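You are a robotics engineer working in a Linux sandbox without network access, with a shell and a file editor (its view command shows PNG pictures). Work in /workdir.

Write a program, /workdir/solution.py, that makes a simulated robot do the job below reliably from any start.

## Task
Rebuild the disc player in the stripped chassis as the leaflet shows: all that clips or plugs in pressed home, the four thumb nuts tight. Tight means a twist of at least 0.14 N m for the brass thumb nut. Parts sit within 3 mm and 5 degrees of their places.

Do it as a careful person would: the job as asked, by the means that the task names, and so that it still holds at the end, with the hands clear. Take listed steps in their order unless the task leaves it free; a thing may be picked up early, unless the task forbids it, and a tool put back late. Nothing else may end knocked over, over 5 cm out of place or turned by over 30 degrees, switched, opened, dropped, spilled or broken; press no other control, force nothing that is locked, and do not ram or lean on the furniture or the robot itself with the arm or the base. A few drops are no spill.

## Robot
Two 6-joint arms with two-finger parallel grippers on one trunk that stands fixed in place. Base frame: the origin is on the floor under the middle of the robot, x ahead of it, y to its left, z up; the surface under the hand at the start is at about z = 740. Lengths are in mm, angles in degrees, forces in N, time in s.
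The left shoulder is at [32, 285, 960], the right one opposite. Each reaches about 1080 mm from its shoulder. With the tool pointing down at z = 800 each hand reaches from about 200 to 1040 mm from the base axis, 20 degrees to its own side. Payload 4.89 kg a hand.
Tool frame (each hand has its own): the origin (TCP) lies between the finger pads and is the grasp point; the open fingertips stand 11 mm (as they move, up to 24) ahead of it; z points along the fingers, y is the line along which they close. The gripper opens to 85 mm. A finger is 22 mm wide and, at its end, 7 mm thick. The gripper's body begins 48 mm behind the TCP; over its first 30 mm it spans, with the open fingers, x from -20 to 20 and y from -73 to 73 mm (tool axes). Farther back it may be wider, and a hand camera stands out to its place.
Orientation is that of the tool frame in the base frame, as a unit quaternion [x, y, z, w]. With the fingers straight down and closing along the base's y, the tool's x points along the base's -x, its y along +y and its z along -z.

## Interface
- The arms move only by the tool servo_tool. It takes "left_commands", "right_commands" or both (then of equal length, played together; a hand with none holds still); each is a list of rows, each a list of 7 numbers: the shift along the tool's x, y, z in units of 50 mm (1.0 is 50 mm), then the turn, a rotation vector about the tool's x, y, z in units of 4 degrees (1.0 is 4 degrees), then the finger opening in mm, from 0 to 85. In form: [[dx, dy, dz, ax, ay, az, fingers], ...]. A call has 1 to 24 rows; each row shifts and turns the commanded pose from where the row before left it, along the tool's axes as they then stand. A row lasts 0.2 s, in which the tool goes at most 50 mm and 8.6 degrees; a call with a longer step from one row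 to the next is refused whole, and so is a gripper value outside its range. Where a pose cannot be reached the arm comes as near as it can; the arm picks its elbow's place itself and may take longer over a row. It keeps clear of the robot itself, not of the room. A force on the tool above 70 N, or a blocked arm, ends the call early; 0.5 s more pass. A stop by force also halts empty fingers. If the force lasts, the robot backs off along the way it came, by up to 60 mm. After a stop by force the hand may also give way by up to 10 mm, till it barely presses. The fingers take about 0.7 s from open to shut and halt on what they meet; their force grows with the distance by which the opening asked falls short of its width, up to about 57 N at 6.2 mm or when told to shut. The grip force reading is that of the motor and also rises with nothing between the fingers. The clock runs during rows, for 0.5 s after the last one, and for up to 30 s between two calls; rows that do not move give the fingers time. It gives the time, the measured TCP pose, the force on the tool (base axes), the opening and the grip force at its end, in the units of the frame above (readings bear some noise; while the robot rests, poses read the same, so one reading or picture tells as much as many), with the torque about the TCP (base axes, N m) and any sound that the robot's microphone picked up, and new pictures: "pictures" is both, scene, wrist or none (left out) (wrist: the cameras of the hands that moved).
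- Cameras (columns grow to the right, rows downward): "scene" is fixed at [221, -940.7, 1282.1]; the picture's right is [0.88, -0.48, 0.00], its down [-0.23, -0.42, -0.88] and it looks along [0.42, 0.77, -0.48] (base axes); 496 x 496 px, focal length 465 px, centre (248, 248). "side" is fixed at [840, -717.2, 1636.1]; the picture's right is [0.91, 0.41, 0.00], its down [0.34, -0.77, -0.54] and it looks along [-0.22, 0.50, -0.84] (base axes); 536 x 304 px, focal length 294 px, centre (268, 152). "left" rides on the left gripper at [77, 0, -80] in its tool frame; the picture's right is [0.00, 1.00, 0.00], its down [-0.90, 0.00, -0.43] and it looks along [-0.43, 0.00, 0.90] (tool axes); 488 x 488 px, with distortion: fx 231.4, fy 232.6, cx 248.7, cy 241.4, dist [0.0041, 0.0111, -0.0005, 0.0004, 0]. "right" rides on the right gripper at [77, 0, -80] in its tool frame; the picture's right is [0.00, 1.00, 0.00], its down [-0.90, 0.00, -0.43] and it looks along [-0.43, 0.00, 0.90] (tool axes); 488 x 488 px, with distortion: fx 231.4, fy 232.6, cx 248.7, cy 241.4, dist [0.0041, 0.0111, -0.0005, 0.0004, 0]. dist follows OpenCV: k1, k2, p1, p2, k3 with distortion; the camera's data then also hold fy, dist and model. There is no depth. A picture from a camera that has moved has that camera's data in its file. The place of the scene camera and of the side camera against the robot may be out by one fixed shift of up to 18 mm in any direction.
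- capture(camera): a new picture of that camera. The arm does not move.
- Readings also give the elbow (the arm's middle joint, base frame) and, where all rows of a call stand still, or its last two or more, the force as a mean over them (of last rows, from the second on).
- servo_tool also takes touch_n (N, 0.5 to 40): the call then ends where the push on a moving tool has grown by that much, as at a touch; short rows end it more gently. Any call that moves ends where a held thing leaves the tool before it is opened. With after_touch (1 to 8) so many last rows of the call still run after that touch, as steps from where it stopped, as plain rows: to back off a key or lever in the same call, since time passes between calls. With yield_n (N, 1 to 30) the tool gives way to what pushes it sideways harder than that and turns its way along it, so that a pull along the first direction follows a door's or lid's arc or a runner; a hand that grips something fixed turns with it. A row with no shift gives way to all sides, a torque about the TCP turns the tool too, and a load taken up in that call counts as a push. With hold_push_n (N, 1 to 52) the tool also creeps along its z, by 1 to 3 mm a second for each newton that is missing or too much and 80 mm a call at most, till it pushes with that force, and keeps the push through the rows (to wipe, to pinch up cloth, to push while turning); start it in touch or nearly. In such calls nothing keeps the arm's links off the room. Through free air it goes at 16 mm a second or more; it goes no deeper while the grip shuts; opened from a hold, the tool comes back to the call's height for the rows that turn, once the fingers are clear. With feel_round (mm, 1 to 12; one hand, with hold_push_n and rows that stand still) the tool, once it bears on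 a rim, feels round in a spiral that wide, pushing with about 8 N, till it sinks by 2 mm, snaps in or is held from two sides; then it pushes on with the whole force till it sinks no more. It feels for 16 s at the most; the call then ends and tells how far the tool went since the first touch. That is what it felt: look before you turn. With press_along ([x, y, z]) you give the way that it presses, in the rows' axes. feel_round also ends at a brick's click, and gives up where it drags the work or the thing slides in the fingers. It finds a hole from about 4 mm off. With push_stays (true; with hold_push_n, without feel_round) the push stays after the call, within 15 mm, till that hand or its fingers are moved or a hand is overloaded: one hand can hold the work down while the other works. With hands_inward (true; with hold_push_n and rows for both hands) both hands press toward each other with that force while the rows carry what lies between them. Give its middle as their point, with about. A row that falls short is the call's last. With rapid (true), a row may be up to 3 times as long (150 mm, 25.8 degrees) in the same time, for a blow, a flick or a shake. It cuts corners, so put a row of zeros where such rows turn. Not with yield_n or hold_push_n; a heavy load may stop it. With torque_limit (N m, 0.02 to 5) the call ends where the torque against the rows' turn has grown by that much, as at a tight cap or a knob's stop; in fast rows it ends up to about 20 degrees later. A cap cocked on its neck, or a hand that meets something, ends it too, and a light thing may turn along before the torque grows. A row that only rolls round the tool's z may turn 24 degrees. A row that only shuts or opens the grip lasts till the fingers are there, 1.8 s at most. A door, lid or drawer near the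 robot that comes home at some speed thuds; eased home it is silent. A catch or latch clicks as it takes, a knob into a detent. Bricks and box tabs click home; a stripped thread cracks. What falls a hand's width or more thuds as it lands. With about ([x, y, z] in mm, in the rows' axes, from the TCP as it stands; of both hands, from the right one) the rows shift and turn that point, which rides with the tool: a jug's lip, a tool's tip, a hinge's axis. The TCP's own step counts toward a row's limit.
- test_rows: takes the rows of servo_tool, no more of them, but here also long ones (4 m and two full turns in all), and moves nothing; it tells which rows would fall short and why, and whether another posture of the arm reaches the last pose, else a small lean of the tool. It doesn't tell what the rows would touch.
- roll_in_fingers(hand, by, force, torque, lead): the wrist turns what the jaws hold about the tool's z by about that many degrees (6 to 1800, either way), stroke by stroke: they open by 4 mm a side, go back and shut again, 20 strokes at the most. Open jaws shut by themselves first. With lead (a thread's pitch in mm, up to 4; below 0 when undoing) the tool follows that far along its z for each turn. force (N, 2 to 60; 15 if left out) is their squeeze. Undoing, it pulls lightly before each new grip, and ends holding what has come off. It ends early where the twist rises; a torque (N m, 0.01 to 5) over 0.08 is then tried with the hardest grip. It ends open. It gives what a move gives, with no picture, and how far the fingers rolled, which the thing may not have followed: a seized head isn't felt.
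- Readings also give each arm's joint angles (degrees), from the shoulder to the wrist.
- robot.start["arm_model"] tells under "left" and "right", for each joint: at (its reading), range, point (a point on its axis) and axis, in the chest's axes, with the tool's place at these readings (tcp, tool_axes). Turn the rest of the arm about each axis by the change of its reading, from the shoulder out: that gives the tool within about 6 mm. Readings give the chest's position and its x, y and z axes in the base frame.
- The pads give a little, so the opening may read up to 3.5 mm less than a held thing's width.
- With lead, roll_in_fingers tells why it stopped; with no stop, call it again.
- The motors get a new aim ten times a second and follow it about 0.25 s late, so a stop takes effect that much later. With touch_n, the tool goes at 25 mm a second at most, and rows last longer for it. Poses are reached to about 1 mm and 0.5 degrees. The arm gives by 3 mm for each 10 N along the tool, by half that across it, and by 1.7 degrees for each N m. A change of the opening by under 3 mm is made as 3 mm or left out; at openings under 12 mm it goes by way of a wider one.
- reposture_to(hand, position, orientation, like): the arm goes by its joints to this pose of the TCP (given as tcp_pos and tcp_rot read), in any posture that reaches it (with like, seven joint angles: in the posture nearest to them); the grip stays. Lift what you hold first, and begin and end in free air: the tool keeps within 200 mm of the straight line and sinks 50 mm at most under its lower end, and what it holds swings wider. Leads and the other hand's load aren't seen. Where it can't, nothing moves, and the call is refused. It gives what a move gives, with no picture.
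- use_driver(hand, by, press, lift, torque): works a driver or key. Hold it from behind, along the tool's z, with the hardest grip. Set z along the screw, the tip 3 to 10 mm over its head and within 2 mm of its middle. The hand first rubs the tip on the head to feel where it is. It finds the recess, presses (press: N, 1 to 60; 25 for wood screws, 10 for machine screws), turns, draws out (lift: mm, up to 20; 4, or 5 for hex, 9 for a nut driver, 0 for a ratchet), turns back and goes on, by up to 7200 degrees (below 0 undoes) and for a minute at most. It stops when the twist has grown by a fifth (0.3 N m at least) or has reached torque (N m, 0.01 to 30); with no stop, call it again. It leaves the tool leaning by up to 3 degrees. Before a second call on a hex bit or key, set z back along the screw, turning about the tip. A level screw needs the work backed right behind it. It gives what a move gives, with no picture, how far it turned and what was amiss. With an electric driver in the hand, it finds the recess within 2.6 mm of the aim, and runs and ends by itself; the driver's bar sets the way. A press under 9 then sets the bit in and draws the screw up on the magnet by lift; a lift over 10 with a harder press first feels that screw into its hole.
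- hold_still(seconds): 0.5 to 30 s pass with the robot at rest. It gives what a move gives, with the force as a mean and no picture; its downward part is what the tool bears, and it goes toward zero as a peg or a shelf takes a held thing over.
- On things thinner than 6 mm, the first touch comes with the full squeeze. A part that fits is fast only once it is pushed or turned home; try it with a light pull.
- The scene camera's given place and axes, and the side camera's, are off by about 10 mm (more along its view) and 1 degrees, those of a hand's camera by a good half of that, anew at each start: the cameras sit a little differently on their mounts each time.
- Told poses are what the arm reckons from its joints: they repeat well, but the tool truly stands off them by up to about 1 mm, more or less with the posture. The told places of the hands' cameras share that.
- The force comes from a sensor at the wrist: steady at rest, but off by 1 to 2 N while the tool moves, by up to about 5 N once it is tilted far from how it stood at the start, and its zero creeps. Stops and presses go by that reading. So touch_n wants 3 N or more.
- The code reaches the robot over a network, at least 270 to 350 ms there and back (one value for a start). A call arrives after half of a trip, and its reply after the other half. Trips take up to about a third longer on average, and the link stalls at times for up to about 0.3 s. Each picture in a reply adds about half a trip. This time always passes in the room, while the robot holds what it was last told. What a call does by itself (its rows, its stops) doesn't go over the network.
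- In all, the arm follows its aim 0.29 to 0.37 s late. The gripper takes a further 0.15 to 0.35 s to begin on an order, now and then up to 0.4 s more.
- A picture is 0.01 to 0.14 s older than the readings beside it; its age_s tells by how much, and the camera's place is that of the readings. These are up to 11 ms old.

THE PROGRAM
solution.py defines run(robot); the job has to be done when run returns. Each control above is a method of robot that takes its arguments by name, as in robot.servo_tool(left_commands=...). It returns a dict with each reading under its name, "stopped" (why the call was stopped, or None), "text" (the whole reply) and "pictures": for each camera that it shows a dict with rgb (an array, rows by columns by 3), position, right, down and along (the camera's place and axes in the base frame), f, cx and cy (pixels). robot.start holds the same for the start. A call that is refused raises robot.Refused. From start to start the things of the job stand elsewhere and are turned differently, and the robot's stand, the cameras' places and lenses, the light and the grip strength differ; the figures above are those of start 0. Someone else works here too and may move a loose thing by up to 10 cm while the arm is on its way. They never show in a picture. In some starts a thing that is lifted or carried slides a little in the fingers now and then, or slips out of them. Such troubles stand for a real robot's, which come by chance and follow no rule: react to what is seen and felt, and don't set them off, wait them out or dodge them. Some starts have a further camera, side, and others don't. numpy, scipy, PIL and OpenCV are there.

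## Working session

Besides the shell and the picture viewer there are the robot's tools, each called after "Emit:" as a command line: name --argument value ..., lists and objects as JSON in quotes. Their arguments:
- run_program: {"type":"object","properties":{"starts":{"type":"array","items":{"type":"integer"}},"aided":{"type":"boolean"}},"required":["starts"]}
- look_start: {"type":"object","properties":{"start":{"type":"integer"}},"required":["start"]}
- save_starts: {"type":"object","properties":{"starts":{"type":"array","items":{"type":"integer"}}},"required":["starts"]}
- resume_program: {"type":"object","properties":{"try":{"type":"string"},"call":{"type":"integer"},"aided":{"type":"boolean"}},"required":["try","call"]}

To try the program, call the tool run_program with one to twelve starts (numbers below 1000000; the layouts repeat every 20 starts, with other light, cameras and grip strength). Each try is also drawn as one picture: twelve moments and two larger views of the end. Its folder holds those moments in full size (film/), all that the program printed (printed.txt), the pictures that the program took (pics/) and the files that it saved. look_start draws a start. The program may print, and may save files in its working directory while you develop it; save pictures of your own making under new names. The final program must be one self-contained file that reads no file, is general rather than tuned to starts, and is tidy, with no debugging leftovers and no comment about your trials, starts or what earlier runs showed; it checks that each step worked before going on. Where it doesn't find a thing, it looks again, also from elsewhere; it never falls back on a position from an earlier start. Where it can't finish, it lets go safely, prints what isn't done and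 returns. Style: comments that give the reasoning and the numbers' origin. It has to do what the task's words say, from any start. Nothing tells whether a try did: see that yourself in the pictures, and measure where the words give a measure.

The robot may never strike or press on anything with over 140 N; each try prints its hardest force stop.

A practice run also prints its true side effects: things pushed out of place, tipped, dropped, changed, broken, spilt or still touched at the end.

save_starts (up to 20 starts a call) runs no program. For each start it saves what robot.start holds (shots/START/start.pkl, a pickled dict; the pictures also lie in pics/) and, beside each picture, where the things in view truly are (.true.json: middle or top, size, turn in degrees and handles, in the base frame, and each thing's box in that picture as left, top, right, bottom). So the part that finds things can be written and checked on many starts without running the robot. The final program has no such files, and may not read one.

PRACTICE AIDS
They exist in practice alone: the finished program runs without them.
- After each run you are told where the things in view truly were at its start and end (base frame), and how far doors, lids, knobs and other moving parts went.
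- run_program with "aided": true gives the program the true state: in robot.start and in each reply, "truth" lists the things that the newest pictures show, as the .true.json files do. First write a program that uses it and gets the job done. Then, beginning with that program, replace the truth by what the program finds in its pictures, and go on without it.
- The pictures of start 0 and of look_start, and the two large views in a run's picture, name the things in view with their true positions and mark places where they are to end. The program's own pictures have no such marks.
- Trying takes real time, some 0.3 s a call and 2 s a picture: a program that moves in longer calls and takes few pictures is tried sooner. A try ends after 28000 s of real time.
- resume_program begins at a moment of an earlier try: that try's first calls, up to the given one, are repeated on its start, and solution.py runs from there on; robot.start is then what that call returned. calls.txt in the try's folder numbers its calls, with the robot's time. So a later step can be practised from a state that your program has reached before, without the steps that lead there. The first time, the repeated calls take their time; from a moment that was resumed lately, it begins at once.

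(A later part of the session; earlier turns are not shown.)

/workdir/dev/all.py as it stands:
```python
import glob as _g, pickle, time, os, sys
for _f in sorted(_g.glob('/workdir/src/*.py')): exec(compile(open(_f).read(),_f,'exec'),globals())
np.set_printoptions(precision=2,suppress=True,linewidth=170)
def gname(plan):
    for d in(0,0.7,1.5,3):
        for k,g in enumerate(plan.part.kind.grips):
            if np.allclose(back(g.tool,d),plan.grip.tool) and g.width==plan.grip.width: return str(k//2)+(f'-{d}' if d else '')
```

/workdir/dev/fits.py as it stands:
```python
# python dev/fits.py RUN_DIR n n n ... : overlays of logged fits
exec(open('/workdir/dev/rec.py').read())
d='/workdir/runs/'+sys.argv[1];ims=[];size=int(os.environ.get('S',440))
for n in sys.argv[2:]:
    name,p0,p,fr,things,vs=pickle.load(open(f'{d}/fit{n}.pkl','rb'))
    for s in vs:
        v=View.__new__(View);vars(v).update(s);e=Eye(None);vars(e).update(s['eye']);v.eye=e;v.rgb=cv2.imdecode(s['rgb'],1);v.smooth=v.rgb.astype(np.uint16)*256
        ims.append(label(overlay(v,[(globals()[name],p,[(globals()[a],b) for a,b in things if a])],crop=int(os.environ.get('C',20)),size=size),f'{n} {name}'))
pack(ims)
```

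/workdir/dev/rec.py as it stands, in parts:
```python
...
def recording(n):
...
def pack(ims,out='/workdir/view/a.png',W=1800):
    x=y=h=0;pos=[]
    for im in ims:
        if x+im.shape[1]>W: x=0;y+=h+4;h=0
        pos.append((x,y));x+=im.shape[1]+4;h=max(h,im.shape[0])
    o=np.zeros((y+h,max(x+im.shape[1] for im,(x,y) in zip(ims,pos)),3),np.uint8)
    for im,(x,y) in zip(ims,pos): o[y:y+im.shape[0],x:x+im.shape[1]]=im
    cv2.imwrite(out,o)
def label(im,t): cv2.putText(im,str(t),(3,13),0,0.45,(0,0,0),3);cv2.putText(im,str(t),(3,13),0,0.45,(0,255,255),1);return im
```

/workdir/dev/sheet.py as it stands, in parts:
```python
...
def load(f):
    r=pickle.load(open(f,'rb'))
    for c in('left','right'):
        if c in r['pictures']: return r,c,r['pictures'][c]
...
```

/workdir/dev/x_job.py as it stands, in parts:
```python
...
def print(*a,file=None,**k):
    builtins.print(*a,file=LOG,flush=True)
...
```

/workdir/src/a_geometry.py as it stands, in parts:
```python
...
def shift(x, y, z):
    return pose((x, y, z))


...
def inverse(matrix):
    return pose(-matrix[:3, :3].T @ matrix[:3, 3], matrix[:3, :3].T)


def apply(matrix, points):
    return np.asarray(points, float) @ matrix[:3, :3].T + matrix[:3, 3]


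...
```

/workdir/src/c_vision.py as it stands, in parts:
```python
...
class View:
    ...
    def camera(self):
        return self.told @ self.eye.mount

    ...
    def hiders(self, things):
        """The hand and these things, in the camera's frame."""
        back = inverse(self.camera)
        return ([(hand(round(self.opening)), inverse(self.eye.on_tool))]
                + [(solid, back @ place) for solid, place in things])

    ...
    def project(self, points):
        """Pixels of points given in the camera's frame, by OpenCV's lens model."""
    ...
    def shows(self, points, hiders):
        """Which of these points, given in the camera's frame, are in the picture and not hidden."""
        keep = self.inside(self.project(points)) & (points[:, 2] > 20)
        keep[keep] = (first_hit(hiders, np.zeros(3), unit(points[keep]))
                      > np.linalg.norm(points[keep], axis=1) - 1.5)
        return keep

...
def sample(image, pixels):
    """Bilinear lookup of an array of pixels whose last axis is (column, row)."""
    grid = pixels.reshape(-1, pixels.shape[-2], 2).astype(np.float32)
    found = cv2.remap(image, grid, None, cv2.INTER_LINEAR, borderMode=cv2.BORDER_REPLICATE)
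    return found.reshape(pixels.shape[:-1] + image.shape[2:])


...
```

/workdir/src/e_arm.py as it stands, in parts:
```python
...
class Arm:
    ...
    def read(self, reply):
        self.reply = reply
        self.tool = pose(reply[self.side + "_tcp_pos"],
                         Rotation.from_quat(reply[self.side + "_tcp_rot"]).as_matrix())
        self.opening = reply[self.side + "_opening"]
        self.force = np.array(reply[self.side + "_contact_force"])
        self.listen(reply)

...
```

```bash
cd /workdir; cat src/c_vision.py
```

```text
# ---------------------------------------------------------------------------------------------
# Seeing: fitting the edges of a solid to the hand cameras' pictures
# ---------------------------------------------------------------------------------------------

class View:
    """One picture of a hand camera."""

    COARSE = 4  # pixels to a cell of the masks

    def __init__(self, picture, eye, opening):
        self.eye, self.opening = eye, opening
        self.focal = np.array([picture["f"], picture.get("fy", picture["f"])])
        self.centre = np.array([picture["cx"], picture["cy"]])
        self.dist = picture.get("dist", np.zeros(5))
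        self.told = told_place(picture)
        self.rgb = picture["rgb"]
        self.smooth = cv2.GaussianBlur(self.rgb.astype(np.uint16) * 256, (0, 0), 0.6)
        # Most of any picture is mat, bench or chassis, which are about equally bright.
        self.brightness = np.percentile(np.log(self.rgb[len(self.rgb) // 3::4, ::4] + 4.0).mean(2), 62)

    @property
    def camera(self):
        return self.told @ self.eye.mount

    @property
    def tool(self):
        return self.told @ inverse(self.eye.told)

    def hiders(self, things):
        """The hand and these things, in the camera's frame."""
        back = inverse(self.camera)
        return ([(hand(round(self.opening)), inverse(self.eye.on_tool))]
                + [(solid, back @ place) for solid, place in things])

    def edges(self, solid, place, things, reach):
        spacing = np.clip(round(solid.extent / 20) / 2 + 0.5, 1, 3)
        return Edges(self, solid, inverse(self.camera) @ place, self.hiders(things), reach, spacing)

    def project(self, points):
        """Pixels of points given in the camera's frame, by OpenCV's lens model."""
        depth = np.maximum(points[..., 2], 1e-3)
        x, y = np.clip(points[..., 0] / depth, -2, 2), np.clip(points[..., 1] / depth, -2, 2)
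        k1, k2, p1, p2, k3 = self.dist
        r = x * x + y * y
        scale = 1 + r * (k1 + r * (k2 + r * k3))
        return np.stack([x * scale + 2 * p1 * x * y + p2 * (r + 2 * x * x),
                         y * scale + p1 * (r + 2 * y * y) + 2 * p2 * x * y],
                        axis=-1) * self.focal + self.centre

    def inside(self, pixels, border=6):
        return ((pixels > border) & (pixels < np.array(self.rgb.shape[1::-1]) - border)).all(-1)

    def shows(self, points, hiders):
        """Which of these points, given in the camera's frame, are in the picture and not hidden."""
        keep = self.inside(self.project(points)) & (points[:, 2] > 20)
        keep[keep] = (first_hit(hiders, np.zeros(3), unit(points[keep]))
                      > np.linalg.norm(points[keep], axis=1) - 1.5)
        return keep

    def rays(self):
        """A ray in the camera's frame for every COARSE-th pixel."""
        pixels = np.dstack(np.meshgrid(*(np.arange(0.0, n, self.COARSE) for n in self.rgb.shape[1::-1])))
        flat = (pixels - self.centre) / self.focal
        for _ in range(3):
            rays = np.dstack([flat, np.ones(flat.shape[:2])])
            flat = flat + (pixels - self.project(rays)) / self.focal
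        return unit(rays)

    def bare(self, things):
        """A coarse mask of the pixels that show neither the hand nor one of these things."""
        rays = self.rays()
        free = np.isinf(first_hit(self.hiders(things), np.zeros(3), rays.reshape(-1, 3)))
        return cv2.erode(free.reshape(rays.shape[:2]).astype(np.float32), np.ones((2, 2)))

    def colours(self, pixels):
        return sample(self.smooth, pixels) / np.float32(256)

    def tones(self, points):
        """At points given in the camera's frame: brightness, red against blue and green against
        both, as logarithms and taken from the mat's, so that exposure and cast drop out."""
        mix = np.float32([[1 / 3, 1, -0.5], [1 / 3, 0, 1], [1 / 3, -1, -0.5]])
        return np.log(self.colours(self.project(points)) + 4) @ mix - np.float32([self.brightness, *self.eye.cast])


def told_place(picture):
    axes = np.column_stack([picture["right"], picture["down"], picture["along"]])
    return pose(picture["position"], Rotation.from_matrix(axes).as_matrix())


def sample(image, pixels):
    """Bilinear lookup of an array of pixels whose last axis is (column, row)."""
    grid = pixels.reshape(-1, pixels.shape[-2], 2).astype(np.float32)
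    found = cv2.remap(image, grid, None, cv2.INTER_LINEAR, borderMode=cv2.BORDER_REPLICATE)
    return found.reshape(pixels.shape[:-1] + image.shape[2:])


class Edges:
    """The edges that a solid should show in a view, and the contrast found across each.

    place is the solid's pose in the camera's frame; hiders are (solid, pose) in that frame too.
    strength[i, k] tells how much of an edge lies offsets[k] pixels beside point i, and
    slope[i] how far that point's image moves across the edge for each unit of a twist()."""

    def __init__(self, view, solid, place, hiders, reach, spacing):
        points, tangents = solid.outline(inverse(place)[:3, 3], spacing)
        seen = apply(place, points)
        keep = view.shows(seen, hiders)
        self.points, seen = points[keep], seen[keep]
        if not keep.any():
            return
        self.pixels = view.project(seen)
        motion = np.stack([view.project(seen + 0.01 * axis) - self.pixels
                           for axis in place[:3, :3].T], axis=1) / 0.01
        along = unit(np.einsum("nk,nkp->np", tangents[keep], motion))
        self.normals = along[:, ::-1] * (1, -1)
        push = np.einsum("nkp,np->nk", motion, self.normals)
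        self.slope = np.hstack([push, np.radians(np.cross(self.points, push))])
        # Colour profiles in half-pixel steps, on three lines side by side to tame the grain.
        steps = np.arange(-reach - 1, reach + 1.1, 0.5)
        self.offsets = steps[1:-1]
        lines = (self.pixels[:, None, None] + np.array([-1.3, 0, 1.3])[:, None, None]
                 * along[:, None, None] + steps[:, None] * self.normals[:, None, None])
        colour = view.colours(lines)
        profile = colour.mean(1)
        self.contrast = np.linalg.norm(profile[:, 2:] - profile[:, :-2], axis=2)
        askew = np.linalg.norm(colour[:, 2] - colour[:, 0], axis=2)[:, 1:-1] / 2.6
        # Saturating at about 10 levels a pixel keeps a glint from outvoting a faint true edge.
        clear = np.maximum(self.contrast - askew - 1.5, 0)
        self.strength = clear / (clear + 10)

    def __len__(self):
        return len(self.points)

    def nearest(self, expected, width):
        """For each point, the offset of the likeliest edge near the expected one, and a weight."""
        c = self.contrast
        peak = (c[:, 1:-1] >= c[:, :-2]) & (c[:, 1:-1] > c[:, 2:])
        bend = np.minimum(c[:, :-2] - 2 * c[:, 1:-1] + c[:, 2:], -1e-6)
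        where = self.offsets[1:-1] + 0.25 * np.clip((c[:, :-2] - c[:, 2:]) / bend, -1, 1)
        worth = peak * self.strength[:, 1:-1] / (1 + ((where - expected[:, None]) / width) ** 2) ** 2
        each, best = np.arange(len(c)), worth.argmax(1)
        return where[each, best], worth[each, best]


def best_step(sets, slopes, start):
    """The step, a few units from start at most, that lays the edges on the most contrast.

    A random search that narrows on its best tries, so that no single wrong edge can trap it."""
    strength, slope = np.vstack([edges.strength for edges in sets]), np.vstack(slopes)
    random = np.random.default_rng(0)
    few = random.permutation(len(slope))[:500]
    strength, slope = strength[few], slope[few]
    ridge = strength - cv2.blur(strength, (17, 1), borderType=cv2.BORDER_REFLECT)
    mean, root = np.zeros(len(start)), np.eye(len(start))
    best = mean
    for count, soften in ((2500, 2.5), (800, 2.0), (600, 1.5), (400, 1.0)):
        table = np.pad(cv2.GaussianBlur(ridge, (13, 1), soften), ((0, 0), (1, 1)))
        tries = np.vstack([best, mean + random.normal(size=(count, len(start))) @ root.T])
        column = np.rint(2 * tries @ slope.T).astype(int) + table.shape[1] // 2
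        score = table[np.arange(len(slope)), np.clip(column, 0, table.shape[1] - 1)].mean(1)
        score -= 0.002 * ((tries - start) ** 2).sum(1)
        top = tries[np.argsort(-score)[:20]]
        best, mean = top[0], top[:8].mean(0)
        root = np.linalg.cholesky(np.cov(top.T) + 0.001 * np.eye(len(start)))
    return best


def refine_step(sets, slopes, start, width):
    """Robust least squares on the nearest edges; a unit away from start costs as much as a
    pixel's miss at one point."""
    slope, step = np.vstack(slopes), np.zeros(len(start))
    for narrowing in (1.5, 1.2, 1.0, 1.0):
        found = [edges.nearest(each @ step, width * narrowing) for edges, each in zip(sets, slopes)]
        offset, weight = (np.concatenate(column) for column in zip(*found))
        step = np.linalg.solve((slope.T * weight) @ slope + np.eye(len(start)),
                               (slope.T * weight) @ offset + start)
    return step


def leeway(frame, shifts, turns):
    """How far a thing may be off, along and about a frame's axes, as steps in the thing's own."""
    return adjoint(frame) * np.r_[shifts, turns]


def fit(solid, place, views, freedom, things=(), reach=12):
    """The solid's pose that best suits the views, and how well it does (0 to 1).

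    freedom is a leeway() round place; reach is how many pixels off the first guess may be."""
    total, sets = np.zeros(6), []
    for reach, width in [(reach, None)] * (reach > 5) + [(5, 2.0), (4, 1.2), (4, 0.8)]:
        sets = [edges for edges in (view.edges(solid, place, things, reach) for view in views) if len(edges)]
        if sum(map(len, sets)) < 12:
            return place, 0.0
        slopes = [edges.slope @ freedom for edges in sets]
        step = refine_step(sets, slopes, -total, width) if width else best_step(sets, slopes, -total)
        total, place = total + step, place @ twist(freedom @ step)
    return place, np.concatenate([edges.nearest(each @ step, 1.2)[1] for edges, each in zip(sets, slopes)]).mean()


def find_fingers(eye, views):
    """A first correction of the camera's seat, which may be out by 20 mm along its view."""
    tries = []
    for along in (0, -9, 9, -18, 18):
        eye.mount = shift(0, 0, along)
        tries.append((calibrate(eye, views)[1], eye.mount))
    eye.mount = max(tries, key=lambda each: each[0])[1]


def calibrate(eye, views, frame=None):
    """Corrects the camera's seat by its own fingers and, if its pose is roughly given, by the
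    chassis. Returns the chassis's pose and the fit's worth.

    The fingers fix where the camera sits; the chassis, seen from several sides, how it is turned."""
    freedom = np.diag([5, 5, 5] + [0.05 if frame is None else 0.5] * 3 + [3, 3, 2, 0.02, 0.02, 0.6])
    total = np.zeros(12)
    rough = [(28, None), (10, None)] if frame is None else [(10, None)]
    for reach, width in rough + [(5, 2.0), (4, 1.2), (4, 0.8), (4, 0.8)]:
        sets, slopes = [], []
        for view in views:
            place = inverse(eye.on_tool)
            seen = [(Edges(view, pads(view.opening), place, [], reach, 1), place, 0)]
            if frame is not None:
                seen.append((view.edges(CHASSIS, frame, (), reach), inverse(view.camera) @ frame, 1))
            for edges, place, moves in seen:
                if len(edges):
                    sets.append(edges)
                    slopes.append(np.c_[-edges.slope @ adjoint(inverse(place)), moves * edges.slope] @ freedom)
        if width:
            step = refine_step(sets, slopes, -total, width)
        else:  # the rough search moves one thing only: the camera, or else the chassis
            step, free = np.zeros(12), slice(0, 3) if frame is None else slice(6, 12)
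            step[free] = best_step(sets, [each[:, free] for each in slopes], -total[free])
        total += step
        eye.mount = eye.mount @ twist((freedom @ step)[:6])
        frame = None if frame is None else frame @ twist((freedom @ step)[6:])
    return frame, np.concatenate([edges.nearest(each @ step, 1.2)[1] for edges, each in zip(sets, slopes)]).mean()


def find_cast(eye, views, frame):
    """Sets the camera's colour cast to the tone of the mat, wherever these views show it."""
    spots = apply(frame, np.c_[np.random.default_rng(0).uniform(*MAT, (2000, 2)), np.zeros(2000)])
    tones = []
    for view in views:
        seen = apply(inverse(view.camera), spots)
        seen = seen[view.shows(seen, view.hiders([(CHASSIS, frame)]))]
        tones.extend(view.tones(seen) if len(seen) else [])
    eye.cast = eye.cast + np.median(tones, axis=0)[1:]


def find_leaflet(views, frame):
    """The leaflet stands behind the mat; it is wanted only so as to keep clear of it."""
    tries = []
    for x, y in itertools.product((215, 235), (0, -25, 25)):
        place = frame @ shift(x, y, -3) @ turn(Y, 30)
        for reach in (20, 8):
            place, worth = fit(SHEET, place, views, leeway(LEVEL, (5, 7, 2), (0.1, 1, 0.5)), [(CHASSIS, frame)], reach)
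        tries.append((worth, place))
        if worth > 0.5:
            break
    return max(tries, key=lambda each: each[0])
```

```bash
cd /workdir; cat > dev/t_pan.py <<'E'
exec(open('/workdir/dev/rec.py').read())
import glob
for d in sorted(glob.glob('/workdir/runs/028_*')):
    cks=sorted(glob.glob(d+'/ck*.pkl'),key=lambda f:int(re.findall(r'\d+',f)[-1]))
    o=[]
    for f in (cks[0],cks[-1]):
        st=pickle.load(open(f,'rb'));p=st['parts'][17][0]
        o.append(None if p is None else round(np.degrees(np.arctan2(p[1,0],p[0,0]))))
    print(d[-2:],o)
E
python dev/t_pan.py; C=200 S=488 python dev/fits.py 028_start48 215 223
```

```text
48 [180, 1]
49 [180, 180]
50 [180, 180]
51 [-180, 0]
52 [180, None]
53 [180, 0]
54 [180, 0]
55 [-180, 0]
56 [180, 180]
57 [180, 0]
58 [-180, 0]
59 [180, 0]
```

View /workdir/view/a.png

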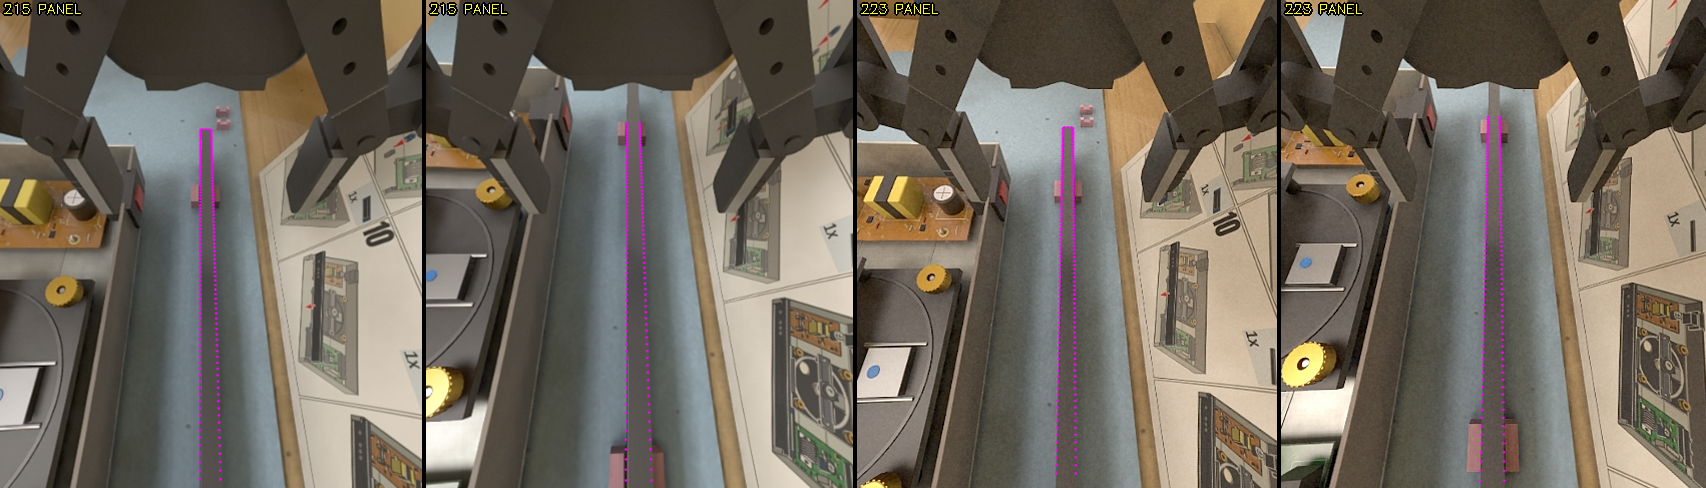

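```bash
cd /workdir; cat src/d_search.py
```

```text
# ---------------------------------------------------------------------------------------------
# Searching: where on the bench do several pictures agree with a part's outline and colours?
# ---------------------------------------------------------------------------------------------

# Each material's usual tone (see View.tones) and its spread, measured under many lights.
TONES = {
    "mat": ((0, 0.01, 0), (0.25, 0.08, 0.04)), "wood": ((0, 0.81, 0.06), (0.3, 0.16, 0.05)),
    "green": ((-0.5, 0.28, 0.33), (0.35, 0.2, 0.17)), "brown": ((-0.35, 1.1, 0), (0.35, 0.4, 0.07)),
    "yellow": ((0, 1.17, 0.29), (0.4, 0.35, 0.12)), "brass": ((-0.35, 1.45, 0.28), (0.45, 0.45, 0.15)),
    "blue": ((-0.45, -0.5, -0.03), (0.35, 0.22, 0.06)), "black": ((-0.75, 0.25, -0.05), (0.35, 0.14, 0.06)),
    "glass": ((-1.1, 0.25, 0.05), (0.45, 0.4, 0.15)), "metal": ((0.05, 0.4, -0.01), (0.4, 0.25, 0.06)),
    "steel": ((0.15, 0.25, 0), (0.35, 0.12, 0.05)), "white": ((0.35, 0.4, 0), (0.25, 0.17, 0.05)),
    "red": ((-0.8, 1.1, -0.36), (0.45, 0.4, 0.15)), "hole": ((-1.2, 0.3, 0), (0.6, 0.7, 0.15)),
}


def tone_match(tones, material):
    """From -1, where a tone is that of the bare mat or bench, to 1 for the material's."""
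    def likelihood(name):
        mean, width = np.float32(TONES[name])
        return (1 + (((tones - mean) / width) ** 2).sum(-1) / 4) ** -3.5 / width.prod()

    own = likelihood(material)
    return 2 * own / (own + likelihood("mat") + likelihood("wood") + 1.5) - 1


def surface(solid, eye, count, margin=0):
    """Rays from an eye into the solid's box: the points they hit and the material there, and
    the points in the box that the other rays were aimed at."""
    aims = solid.centre + (solid.size + 2 * margin) * np.random.default_rng(0).uniform(-0.5, 0.5, (count, 3))
    depth, piece, _ = solid.cast(eye, unit(aims - eye))
    hit = np.isfinite(depth)
    return eye + unit(aims - eye)[hit] * depth[hit, None], solid.material[piece[hit]], aims[~hit]


def likeness(solid, place, views, things):
    """How well the pictures show the solid's colours at this pose and not round it, -1 to 1.
    Small patches count for more than their share: it is they that tell a part's ends apart."""
    found, around = {}, []
    for view in views:
        local, hiders = inverse(view.camera) @ place, view.hiders(things)
        points, material, beside = surface(solid, inverse(local)[:3, 3], 700, 5)
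        seen, beside = apply(local, points), apply(local, beside)
        shown = view.shows(seen, hiders)
        for name in set(material[shown]) & set(TONES):
            found.setdefault(name, []).extend(tone_match(view.tones(seen[shown & (material == name)]), name))
        beside = beside[view.shows(beside, hiders)]
        if len(beside) and found:
            around.extend(tone_match(view.tones(beside), max(found, key=lambda name: len(found[name]))))
    if not found:
        return 0.0
    own = np.average([np.mean(each) for each in found.values()], weights=[len(each) ** 0.5 for each in found.values()])
    return own - (np.mean(np.maximum(around, 0)) if around else 0)


class Relief:
    """Edges and colours at each cell of a grid over the bench, level by level, as the mean of
    all views that see the cell. What really lies at a level agrees between views; the rest
    smears out. area holds the grid's corners in the frame, whose z is the mat's top."""

    LEVEL, SIDES, RIM = 4, 12, 40  # mm between levels; directions of edges; spare cells all round

    def __init__(self, views, frame, area, things, cell=2):
        self.frame, self.corner, self.cell, self.cache = frame, np.array(area[0], float), cell, {}
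        self.size = tuple(((np.array(area[1]) - area[0]) // cell).astype(int).tolist())
        self.cells = np.dstack(np.meshgrid(*map(np.arange, self.size))) * cell + self.corner
        self.maps = [self.flatten(view, things) for view in views]

    def flatten(self, view, things):
        """A view laid out on the mat's plane: edge direction (doubled, so that its sign drops
        out), tones, and whether the pixel is of use. Also the camera's place over that plane."""
        camera = inverse(self.frame) @ view.camera
        x, y = (start + self.cell * np.arange(-self.RIM, count + self.RIM, 0.5)
                for start, count in zip(self.corner, self.size))
        seen = apply(inverse(camera), np.dstack([*np.meshgrid(x, y), np.zeros((len(y), len(x)))]))
        pixels = view.project(seen)
        usable = sample(view.bare(things), pixels / view.COARSE) * view.inside(pixels, 2) * (seen[..., 2] > 30)
        tones = view.tones(seen)
        gx, gy = (cv2.Sobel(tones, cv2.CV_32F, k, 1 - k) / 8 for k in (1, 0))
        edge = np.dstack([(gx * gx - gy * gy).sum(2), 2 * (gx * gy).sum(2)])
        strength = np.sqrt(np.linalg.norm(edge, axis=2, keepdims=True)) + 1e-6
        edge = cv2.GaussianBlur(edge / (strength * (strength + 0.06)), (0, 0), 1.0)
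        layers = np.dstack([edge, tones, np.ones_like(usable)]) * usable[..., None]
        return np.ascontiguousarray(layers[::2, ::2], np.float32), camera[:3, 3]

    def layer(self, level, what):
        """The evidence, in hundredths, for a material or an edge's direction (a number) at a level."""
        if level not in self.cache:
            stack = []
            for layers, eye in self.maps:
                # A higher plane's picture is the mat's, shrunk toward the point under the camera.
                scale, foot = eye[2] / max(eye[2] - level * self.LEVEL, 1), (eye[:2] - self.corner) / self.cell
                stack.append(cv2.warpAffine(layers, np.c_[scale * np.eye(2), foot * (1 - scale) + self.RIM],
                                            self.size, flags=cv2.INTER_LINEAR | cv2.WARP_INVERSE_MAP))
            stack = np.array(stack)
            total, whole = stack.sum(0), stack[..., 5:] > 0.99
            tones, count = np.sort(np.where(whole, stack[..., 2:5], 9), axis=0), whole.sum(0)[None]
            median = (np.take_along_axis(tones, np.maximum(count - 1, 0) // 2, 0)  # leaves glare out
                      + np.take_along_axis(tones, count // 2, 0))[0] / 2
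            self.cache[level] = total[..., :2] / (total[..., 5:] + 0.5), median, count[0, ..., 0] > 0
        if (level, what) not in self.cache:
            edge, tones, seen = self.cache[level]
            if what in TONES:
                found = tone_match(tones, what) * seen
            else:
                phase = 2 * np.pi * what / self.SIDES
                found = edge @ np.float32([-np.cos(phase), -np.sin(phase)])
            self.cache[level, what] = np.rint(100 * found).astype(np.int16)
        return self.cache[level, what]

    def heights(self, things):
        """For each cell, the height of the topmost of these things; -inf where none lies."""
        spots = apply(self.frame, np.insert(self.cells, 2, 0, axis=2)).reshape(-1, 3)
        eye = apply(self.frame, (0, 0, 1e6))
        return 1e6 - first_hit(things, eye, unit(spots - eye)).reshape(self.cells.shape[:2])

    def matches(self, solid, rest, period, stances, count):
        """The best poses of a solid that rests so, as (score, pose); it looks the same again
        after turning by period degrees. Each stance is a lean, the height of the solid's lowest
        point, and a mask of the cells where it may lie like that."""
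        rest = rest @ pose(-solid.centre)
        points, tangents, patches, materials = template(solid, rest)
        spots, hull = np.vstack([points, patches]), apply(rest, solid.creases(3)[0])
        steps = int(np.radians(period) * np.linalg.norm(spots[:, :2], axis=1).max() / self.cell / 1.3)
        (width, height), found = self.size, []
        for lean, base, mask in stances:
            left, top, columns, rows = cv2.boundingRect(mask.astype(np.uint8))
            for yaw in np.linspace(0, period, max(steps, 1), endpoint=False) if rows else ():
                turned = lean @ turn(Z, yaw)
                turned[2, 3] = base - (hull @ turned[2, :3]).min()
                cells = np.rint(apply(turned, spots) / (self.cell, self.cell, self.LEVEL)) + (left, top, 0)
                sides = np.rint(np.arctan2(tangents @ turned[1, :3], tangents @ turned[0, :3]) / np.pi * self.SIDES)
                score = np.where(mask[top:top + rows, left:left + columns], 0, -15000).astype(np.int16)
                for (i, j, level), what in zip(cells.astype(int).tolist(), (sides % self.SIDES).tolist() + materials):
                    if -columns < i < width and -rows < j < height:
                        source = self.layer(level, what)[max(j, 0):j + rows, max(i, 0):i + columns]
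                        score[max(-j, 0):, max(-i, 0):][:source.shape[0], :source.shape[1]] += source
                for _ in range(count):
                    _, best, _, (i, j) = cv2.minMaxLoc(score)
                    found.append((best / 100 / len(points),
                                  self.frame @ shift(*self.cells[top + j, left + i], 0) @ turned @ rest))
                    cv2.circle(score, (i, j), int(12 / self.cell), -15000, -1)
        return found


def template(solid, rest):
    """What shows from straight above: edge points with their tangents, and patches of colour."""
    random, eye = np.random.default_rng(0), apply(inverse(rest), (0.1, 0.2, 2000))
    points, tangents = solid.outline(eye, 1.5)
    few = np.resize(random.permutation(len(points)), 100)
    patches, material, _ = surface(solid, eye, 1500)
    groups = [np.flatnonzero(material == name) for name in TONES]
    shares = np.sqrt([len(group) for group in groups])
    some = np.concatenate([group[:round(22 * share / shares.sum())] for group, share in zip(groups, shares)])
    return (apply(rest, points[few]), tangents[few] @ rest[:3, :3].T,
            apply(rest, patches[some]), material[some].tolist())


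def best_views(views, solid, place, things, count):
    """The views that show most of the solid, and largest."""
    spots = apply(place, solid.centre + solid.size * np.random.default_rng(0).uniform(-0.4, 0.4, (24, 3)))
    ranked = []
    for view in views:
        seen = apply(inverse(view.camera), spots)
        ranked.append(view.shows(seen, view.hiders(things)).mean() / np.linalg.norm(seen.mean(0)))
    return [views[k] for k in np.argsort(ranked)[::-1][:count] if ranked[k] > 0.3 * max(ranked)]


def upright_at(solid, place):
    """A frame at the solid's middle with the base's axes, as seen from the solid's own."""
    return inverse(place) @ pose(apply(place, solid.centre))


def examine(kind, place, views, things):
    """Fits a rough pose to the views. Returns how much it then looks like the part, and the pose."""
    views, lean = best_views(views, kind.solid, place, things, 5), min(10, 400 / kind.solid.extent)
    for _ in range(2):
        freedom = leeway(upright_at(kind.solid, place), (2, 2, 2), (lean, lean, lean / 2))
        place, worth = fit(kind.solid, place, views, freedom, things, reach=9)
    return worth + 0.3 * likeness(kind.solid, place, views, things), place


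def on_the_bench(kind, relief, heights):
    """The stances of a part outside the chassis. Across the mat's edge it leans down to the bench."""
    stances = [(LEVEL, base, np.isinf(heights)) for base in kind.bases]
    for (axis, end), degrees in itertools.product(np.ndindex(2, 2), kind.leans):
        outward = (2 * end - 1) * (relief.cells[..., axis] - MAT[end, axis])
        stances.append((turn(np.cross(Z, np.eye(3)[axis]), (2 * end - 1) * degrees), -MAT_THICKNESS,
                        np.isinf(heights) & (outward > -4) & (outward < min(kind.solid.extent, 30) + 2)))
    return stances


def in_the_chassis(kind, relief, heights):
    """The stances of a part that has dropped into the chassis."""
    return [(LEVEL, deck, np.abs(heights - deck) < 4) for deck in DECKS]


def candidates(kind, relief, stances, count):
    """Rough poses of a kind of part: a list for each of count spots, the likeliest first."""
    solid, found = kind.solid, []
    for rotation, period in kind.rests:
        found += relief.matches(solid, rotation, period, stances, min(count, 7))
    found.sort(key=lambda each: -each[0])
    spots, middles = [], np.zeros((0, 3))
    for score, place in found[:1500]:
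        gaps = np.linalg.norm(middles - apply(place, solid.centre), axis=1)
        if not len(gaps) or gaps.min() > max(12, 0.6 * solid.extent):
            if len(spots) < count and score > 0.1:
                spots.append([(score, place)])
                middles = np.vstack([middles, apply(place, solid.centre)])
        else:
            spot = spots[gaps.argmin()]
            if len(spot) < 4 and score > 0.75 * spot[0][0] and all(kind.apart(place, other)[1] > 22 for _, other in spot):
                spot.append((score, place))
    return [[place for _, place in spot] for spot in spots]


def search(kind, count, relief, lying, views, things):
    """The poses at which the views show a part of this kind that is not one of the things, as
    (score, pose). Parts score 0.3 to 0.85 and what merely resembles them 0.3 at most."""
    stances = lying(kind, relief, relief.heights([each for each in things if each[0] is not HOLDERS]))
    found, known = [], [place for solid, place in things if solid is kind.solid]
    for k, spot in enumerate(candidates(kind, relief, stances, count + 8)):
        if k > count and sum(score > 0.36 for score, _ in found) >= count:
            break
        score, place = max((examine(kind, place, views, things) for place in spot), key=first)
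        if kind.spin is Z and score > 0.15 and (score < 0.42 or angle(place[:3, 2], Z) > 10):
            score, place = max([(score, place)] + [examine(kind, each, views, things)
                                                   for each in kind.tumbled(place)], key=first)
        if score > 0.27 and all(kind.apart(place, other)[0] > 10 for other in known):
            found.append((score, place))
            known.append(place)
    return found


def find_chassis(views):
    """The chassis's rough pose, its open side toward the robot. Its mat lies on the bench."""
    relief = Relief(views, shift(0, 0, BENCH + MAT_THICKNESS), ((320, -440), (1000, 440)), [], cell=4)
    anywhere = [(LEVEL, CHASSIS.low[:, 2].min(), np.ones(relief.cells.shape[:2], bool))]
    tries = [relief.matches(CHASSIS, turn(Z, yaw), 0, anywhere, 1)[0] for yaw in np.arange(-12, 13, 1.5)]
    place = max(tries, key=first)[1]
    for reach in (10, 6):
        place, worth = fit(CHASSIS, place, views, leeway(LEVEL, (4, 4, 0.3), (0.01, 0.01, 1)), reach=reach)
    return place, worth
```

```bash
cd /workdir; cat dev/rec.py; cat dev/all.py; ls dev | tr '\n' ' '
```

```text
exec(open('/workdir/dev/all.py').read())
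def recording(n):
    D=pickle.load(open(f'/workdir/data/s{n}.pkl','rb'));E={};V={'left':[],'right':[]}
    for tag,h,p,g,T in D['log']:
        if h not in E: E[h]=Eye(inverse(T)@told_place(p))
        v=View(p,E[h],g);v.tag=tag;v.T=T;V[h].append(v)
    f=f'/workdir/data/cal{n}.pkl'
    if os.path.exists(f):
        c=pickle.load(open(f,'rb'));D['frame']=c['frame']
        for h in E: E[h].mount=c[h];find_cast(E[h],V[h],D['frame'])
    return D,E,V
def overlay(v,items,k=1.,gain=1.4,crop=None,size=None):
    """items: (solid, world pose[, things])"""
    P=[]
    for it in items:
        e=v.edges(it[0],it[1],it[2] if len(it)>2 else (),2) if it[1] is not None else Edges(v,it[0],inverse(v.eye.on_tool),[],2,1)
        if len(e): P.append(e.pixels)
    P=np.vstack(P) if P else np.zeros((0,2))
    lo,hi=np.array([0,0]),np.array([488,488])
    if crop and len(P): lo=np.maximum(P.min(0)-crop,0).astype(int);hi=np.minimum(P.max(0)+crop,487).astype(int)
    if size: k=size/(hi-lo).max()
    im=cv2.resize(np.ascontiguousarray(v.rgb[lo[1]:hi[1],lo[0]:hi[0],::-1]),None,fx=k,fy=k,interpolation=cv2.INTER_CUBIC);im=(255*(im/255.)**(1/gain)).astype(np.uint8)
    for p in (P-lo+.5)*k-.5: cv2.circle(im,tuple(np.rint(p*8).astype(int).tolist()),5,(255,0,255),-1,cv2.LINE_AA,3)
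    return np.ascontiguousarray(im[::-1,::-1])
def pack(ims,out='/workdir/view/a.png',W=1800):
    x=y=h=0;pos=[]
    for im in ims:
        if x+im.shape[1]>W: x=0;y+=h+4;h=0
        pos.append((x,y));x+=im.shape[1]+4;h=max(h,im.shape[0])
    o=np.zeros((y+h,max(x+im.shape[1] for im,(x,y) in zip(ims,pos)),3),np.uint8)
    for im,(x,y) in zip(ims,pos): o[y:y+im.shape[0],x:x+im.shape[1]]=im
    cv2.imwrite(out,o)
def label(im,t): cv2.putText(im,str(t),(3,13),0,0.45,(0,0,0),3);cv2.putText(im,str(t),(3,13),0,0.45,(0,255,255),1);return im
import glob as _g, pickle, time, os, sys
for _f in sorted(_g.glob('/workdir/src/*.py')): exec(compile(open(_f).read(),_f,'exec'),globals())
np.set_printoptions(precision=2,suppress=True,linewidth=170)
def gname(plan):
    for d in(0,0.7,1.5,3):
        for k,g in enumerate(plan.part.kind.grips):
            if np.allclose(back(g.tool,d),plan.grip.tool) and g.width==plan.grip.width: return str(k//2)+(f'-{d}' if d else '')
__pycache__ all.py ba.py dims.py fits.py harness.py lg.sh lib0.py m1.py m2.py m3.py m4.py m5.py m6.py ortho.py rec.py resume.txt sheet.py sm.py t_cal.py t_cha.py t_col.py t_det.py t_dim2.py t_f.py t_f2.py t_f3.py t_f36.py t_flat.py t_held.py t_hold.py t_hold2.py t_ik.py t_kin.py t_leaf.py t_odd.py t_pan.py t_plan.py t_rel.py t_self.py t_shelf.py t_show.py t_views.py v3.pkl v4l.pkl v4r.pkl v5.pkl x_1.py x_2.py x_fine.py x_fuse.py x_fuse2.py x_job.py x_shelf.py x_surv2.py x_survey.py 
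```

```bash
cd /workdir; cat > dev/t_pan.py <<'E'
exec(open('/workdir/dev/rec.py').read())
ims=[]
for n in (28,33):
    D,E,V=recording(n);F=D['frame'];P=F@shift(157,40,0);vs=V['left']+V['right']
    r=[]
    for v in vs:
        c=apply(inverse(P),v.camera[:3,3]);d=c-(0,0,23);r.append((-d[0]/np.linalg.norm(d)**2,v,c))
    r=[x for x in sorted(r,key=lambda x:-x[0]) if x[1].shows(apply(inverse(x[1].camera)@P,[(-5,y,30) for y in range(-160,161,20)]),x[1].hiders([(CHASSIS,F)])).mean()>.5]
    for _,v,c in r[:4]:
        ys,zs=np.meshgrid(np.arange(185,-185,-.45),np.arange(52,-2,-.45));pts=apply(inverse(v.camera)@P,np.dstack([np.full_like(ys,-5),ys,zs]))
        im=sample(v.rgb,v.project(pts))[...,::-1];im=(255*(im/255.)**(1/1.6)).astype(np.uint8)
        ims.append(label(np.ascontiguousarray(im),f'{n} {v.tag} {c.round()}'))
pack(ims)
E
python dev/t_pan.py
```

```text
(no output)
```

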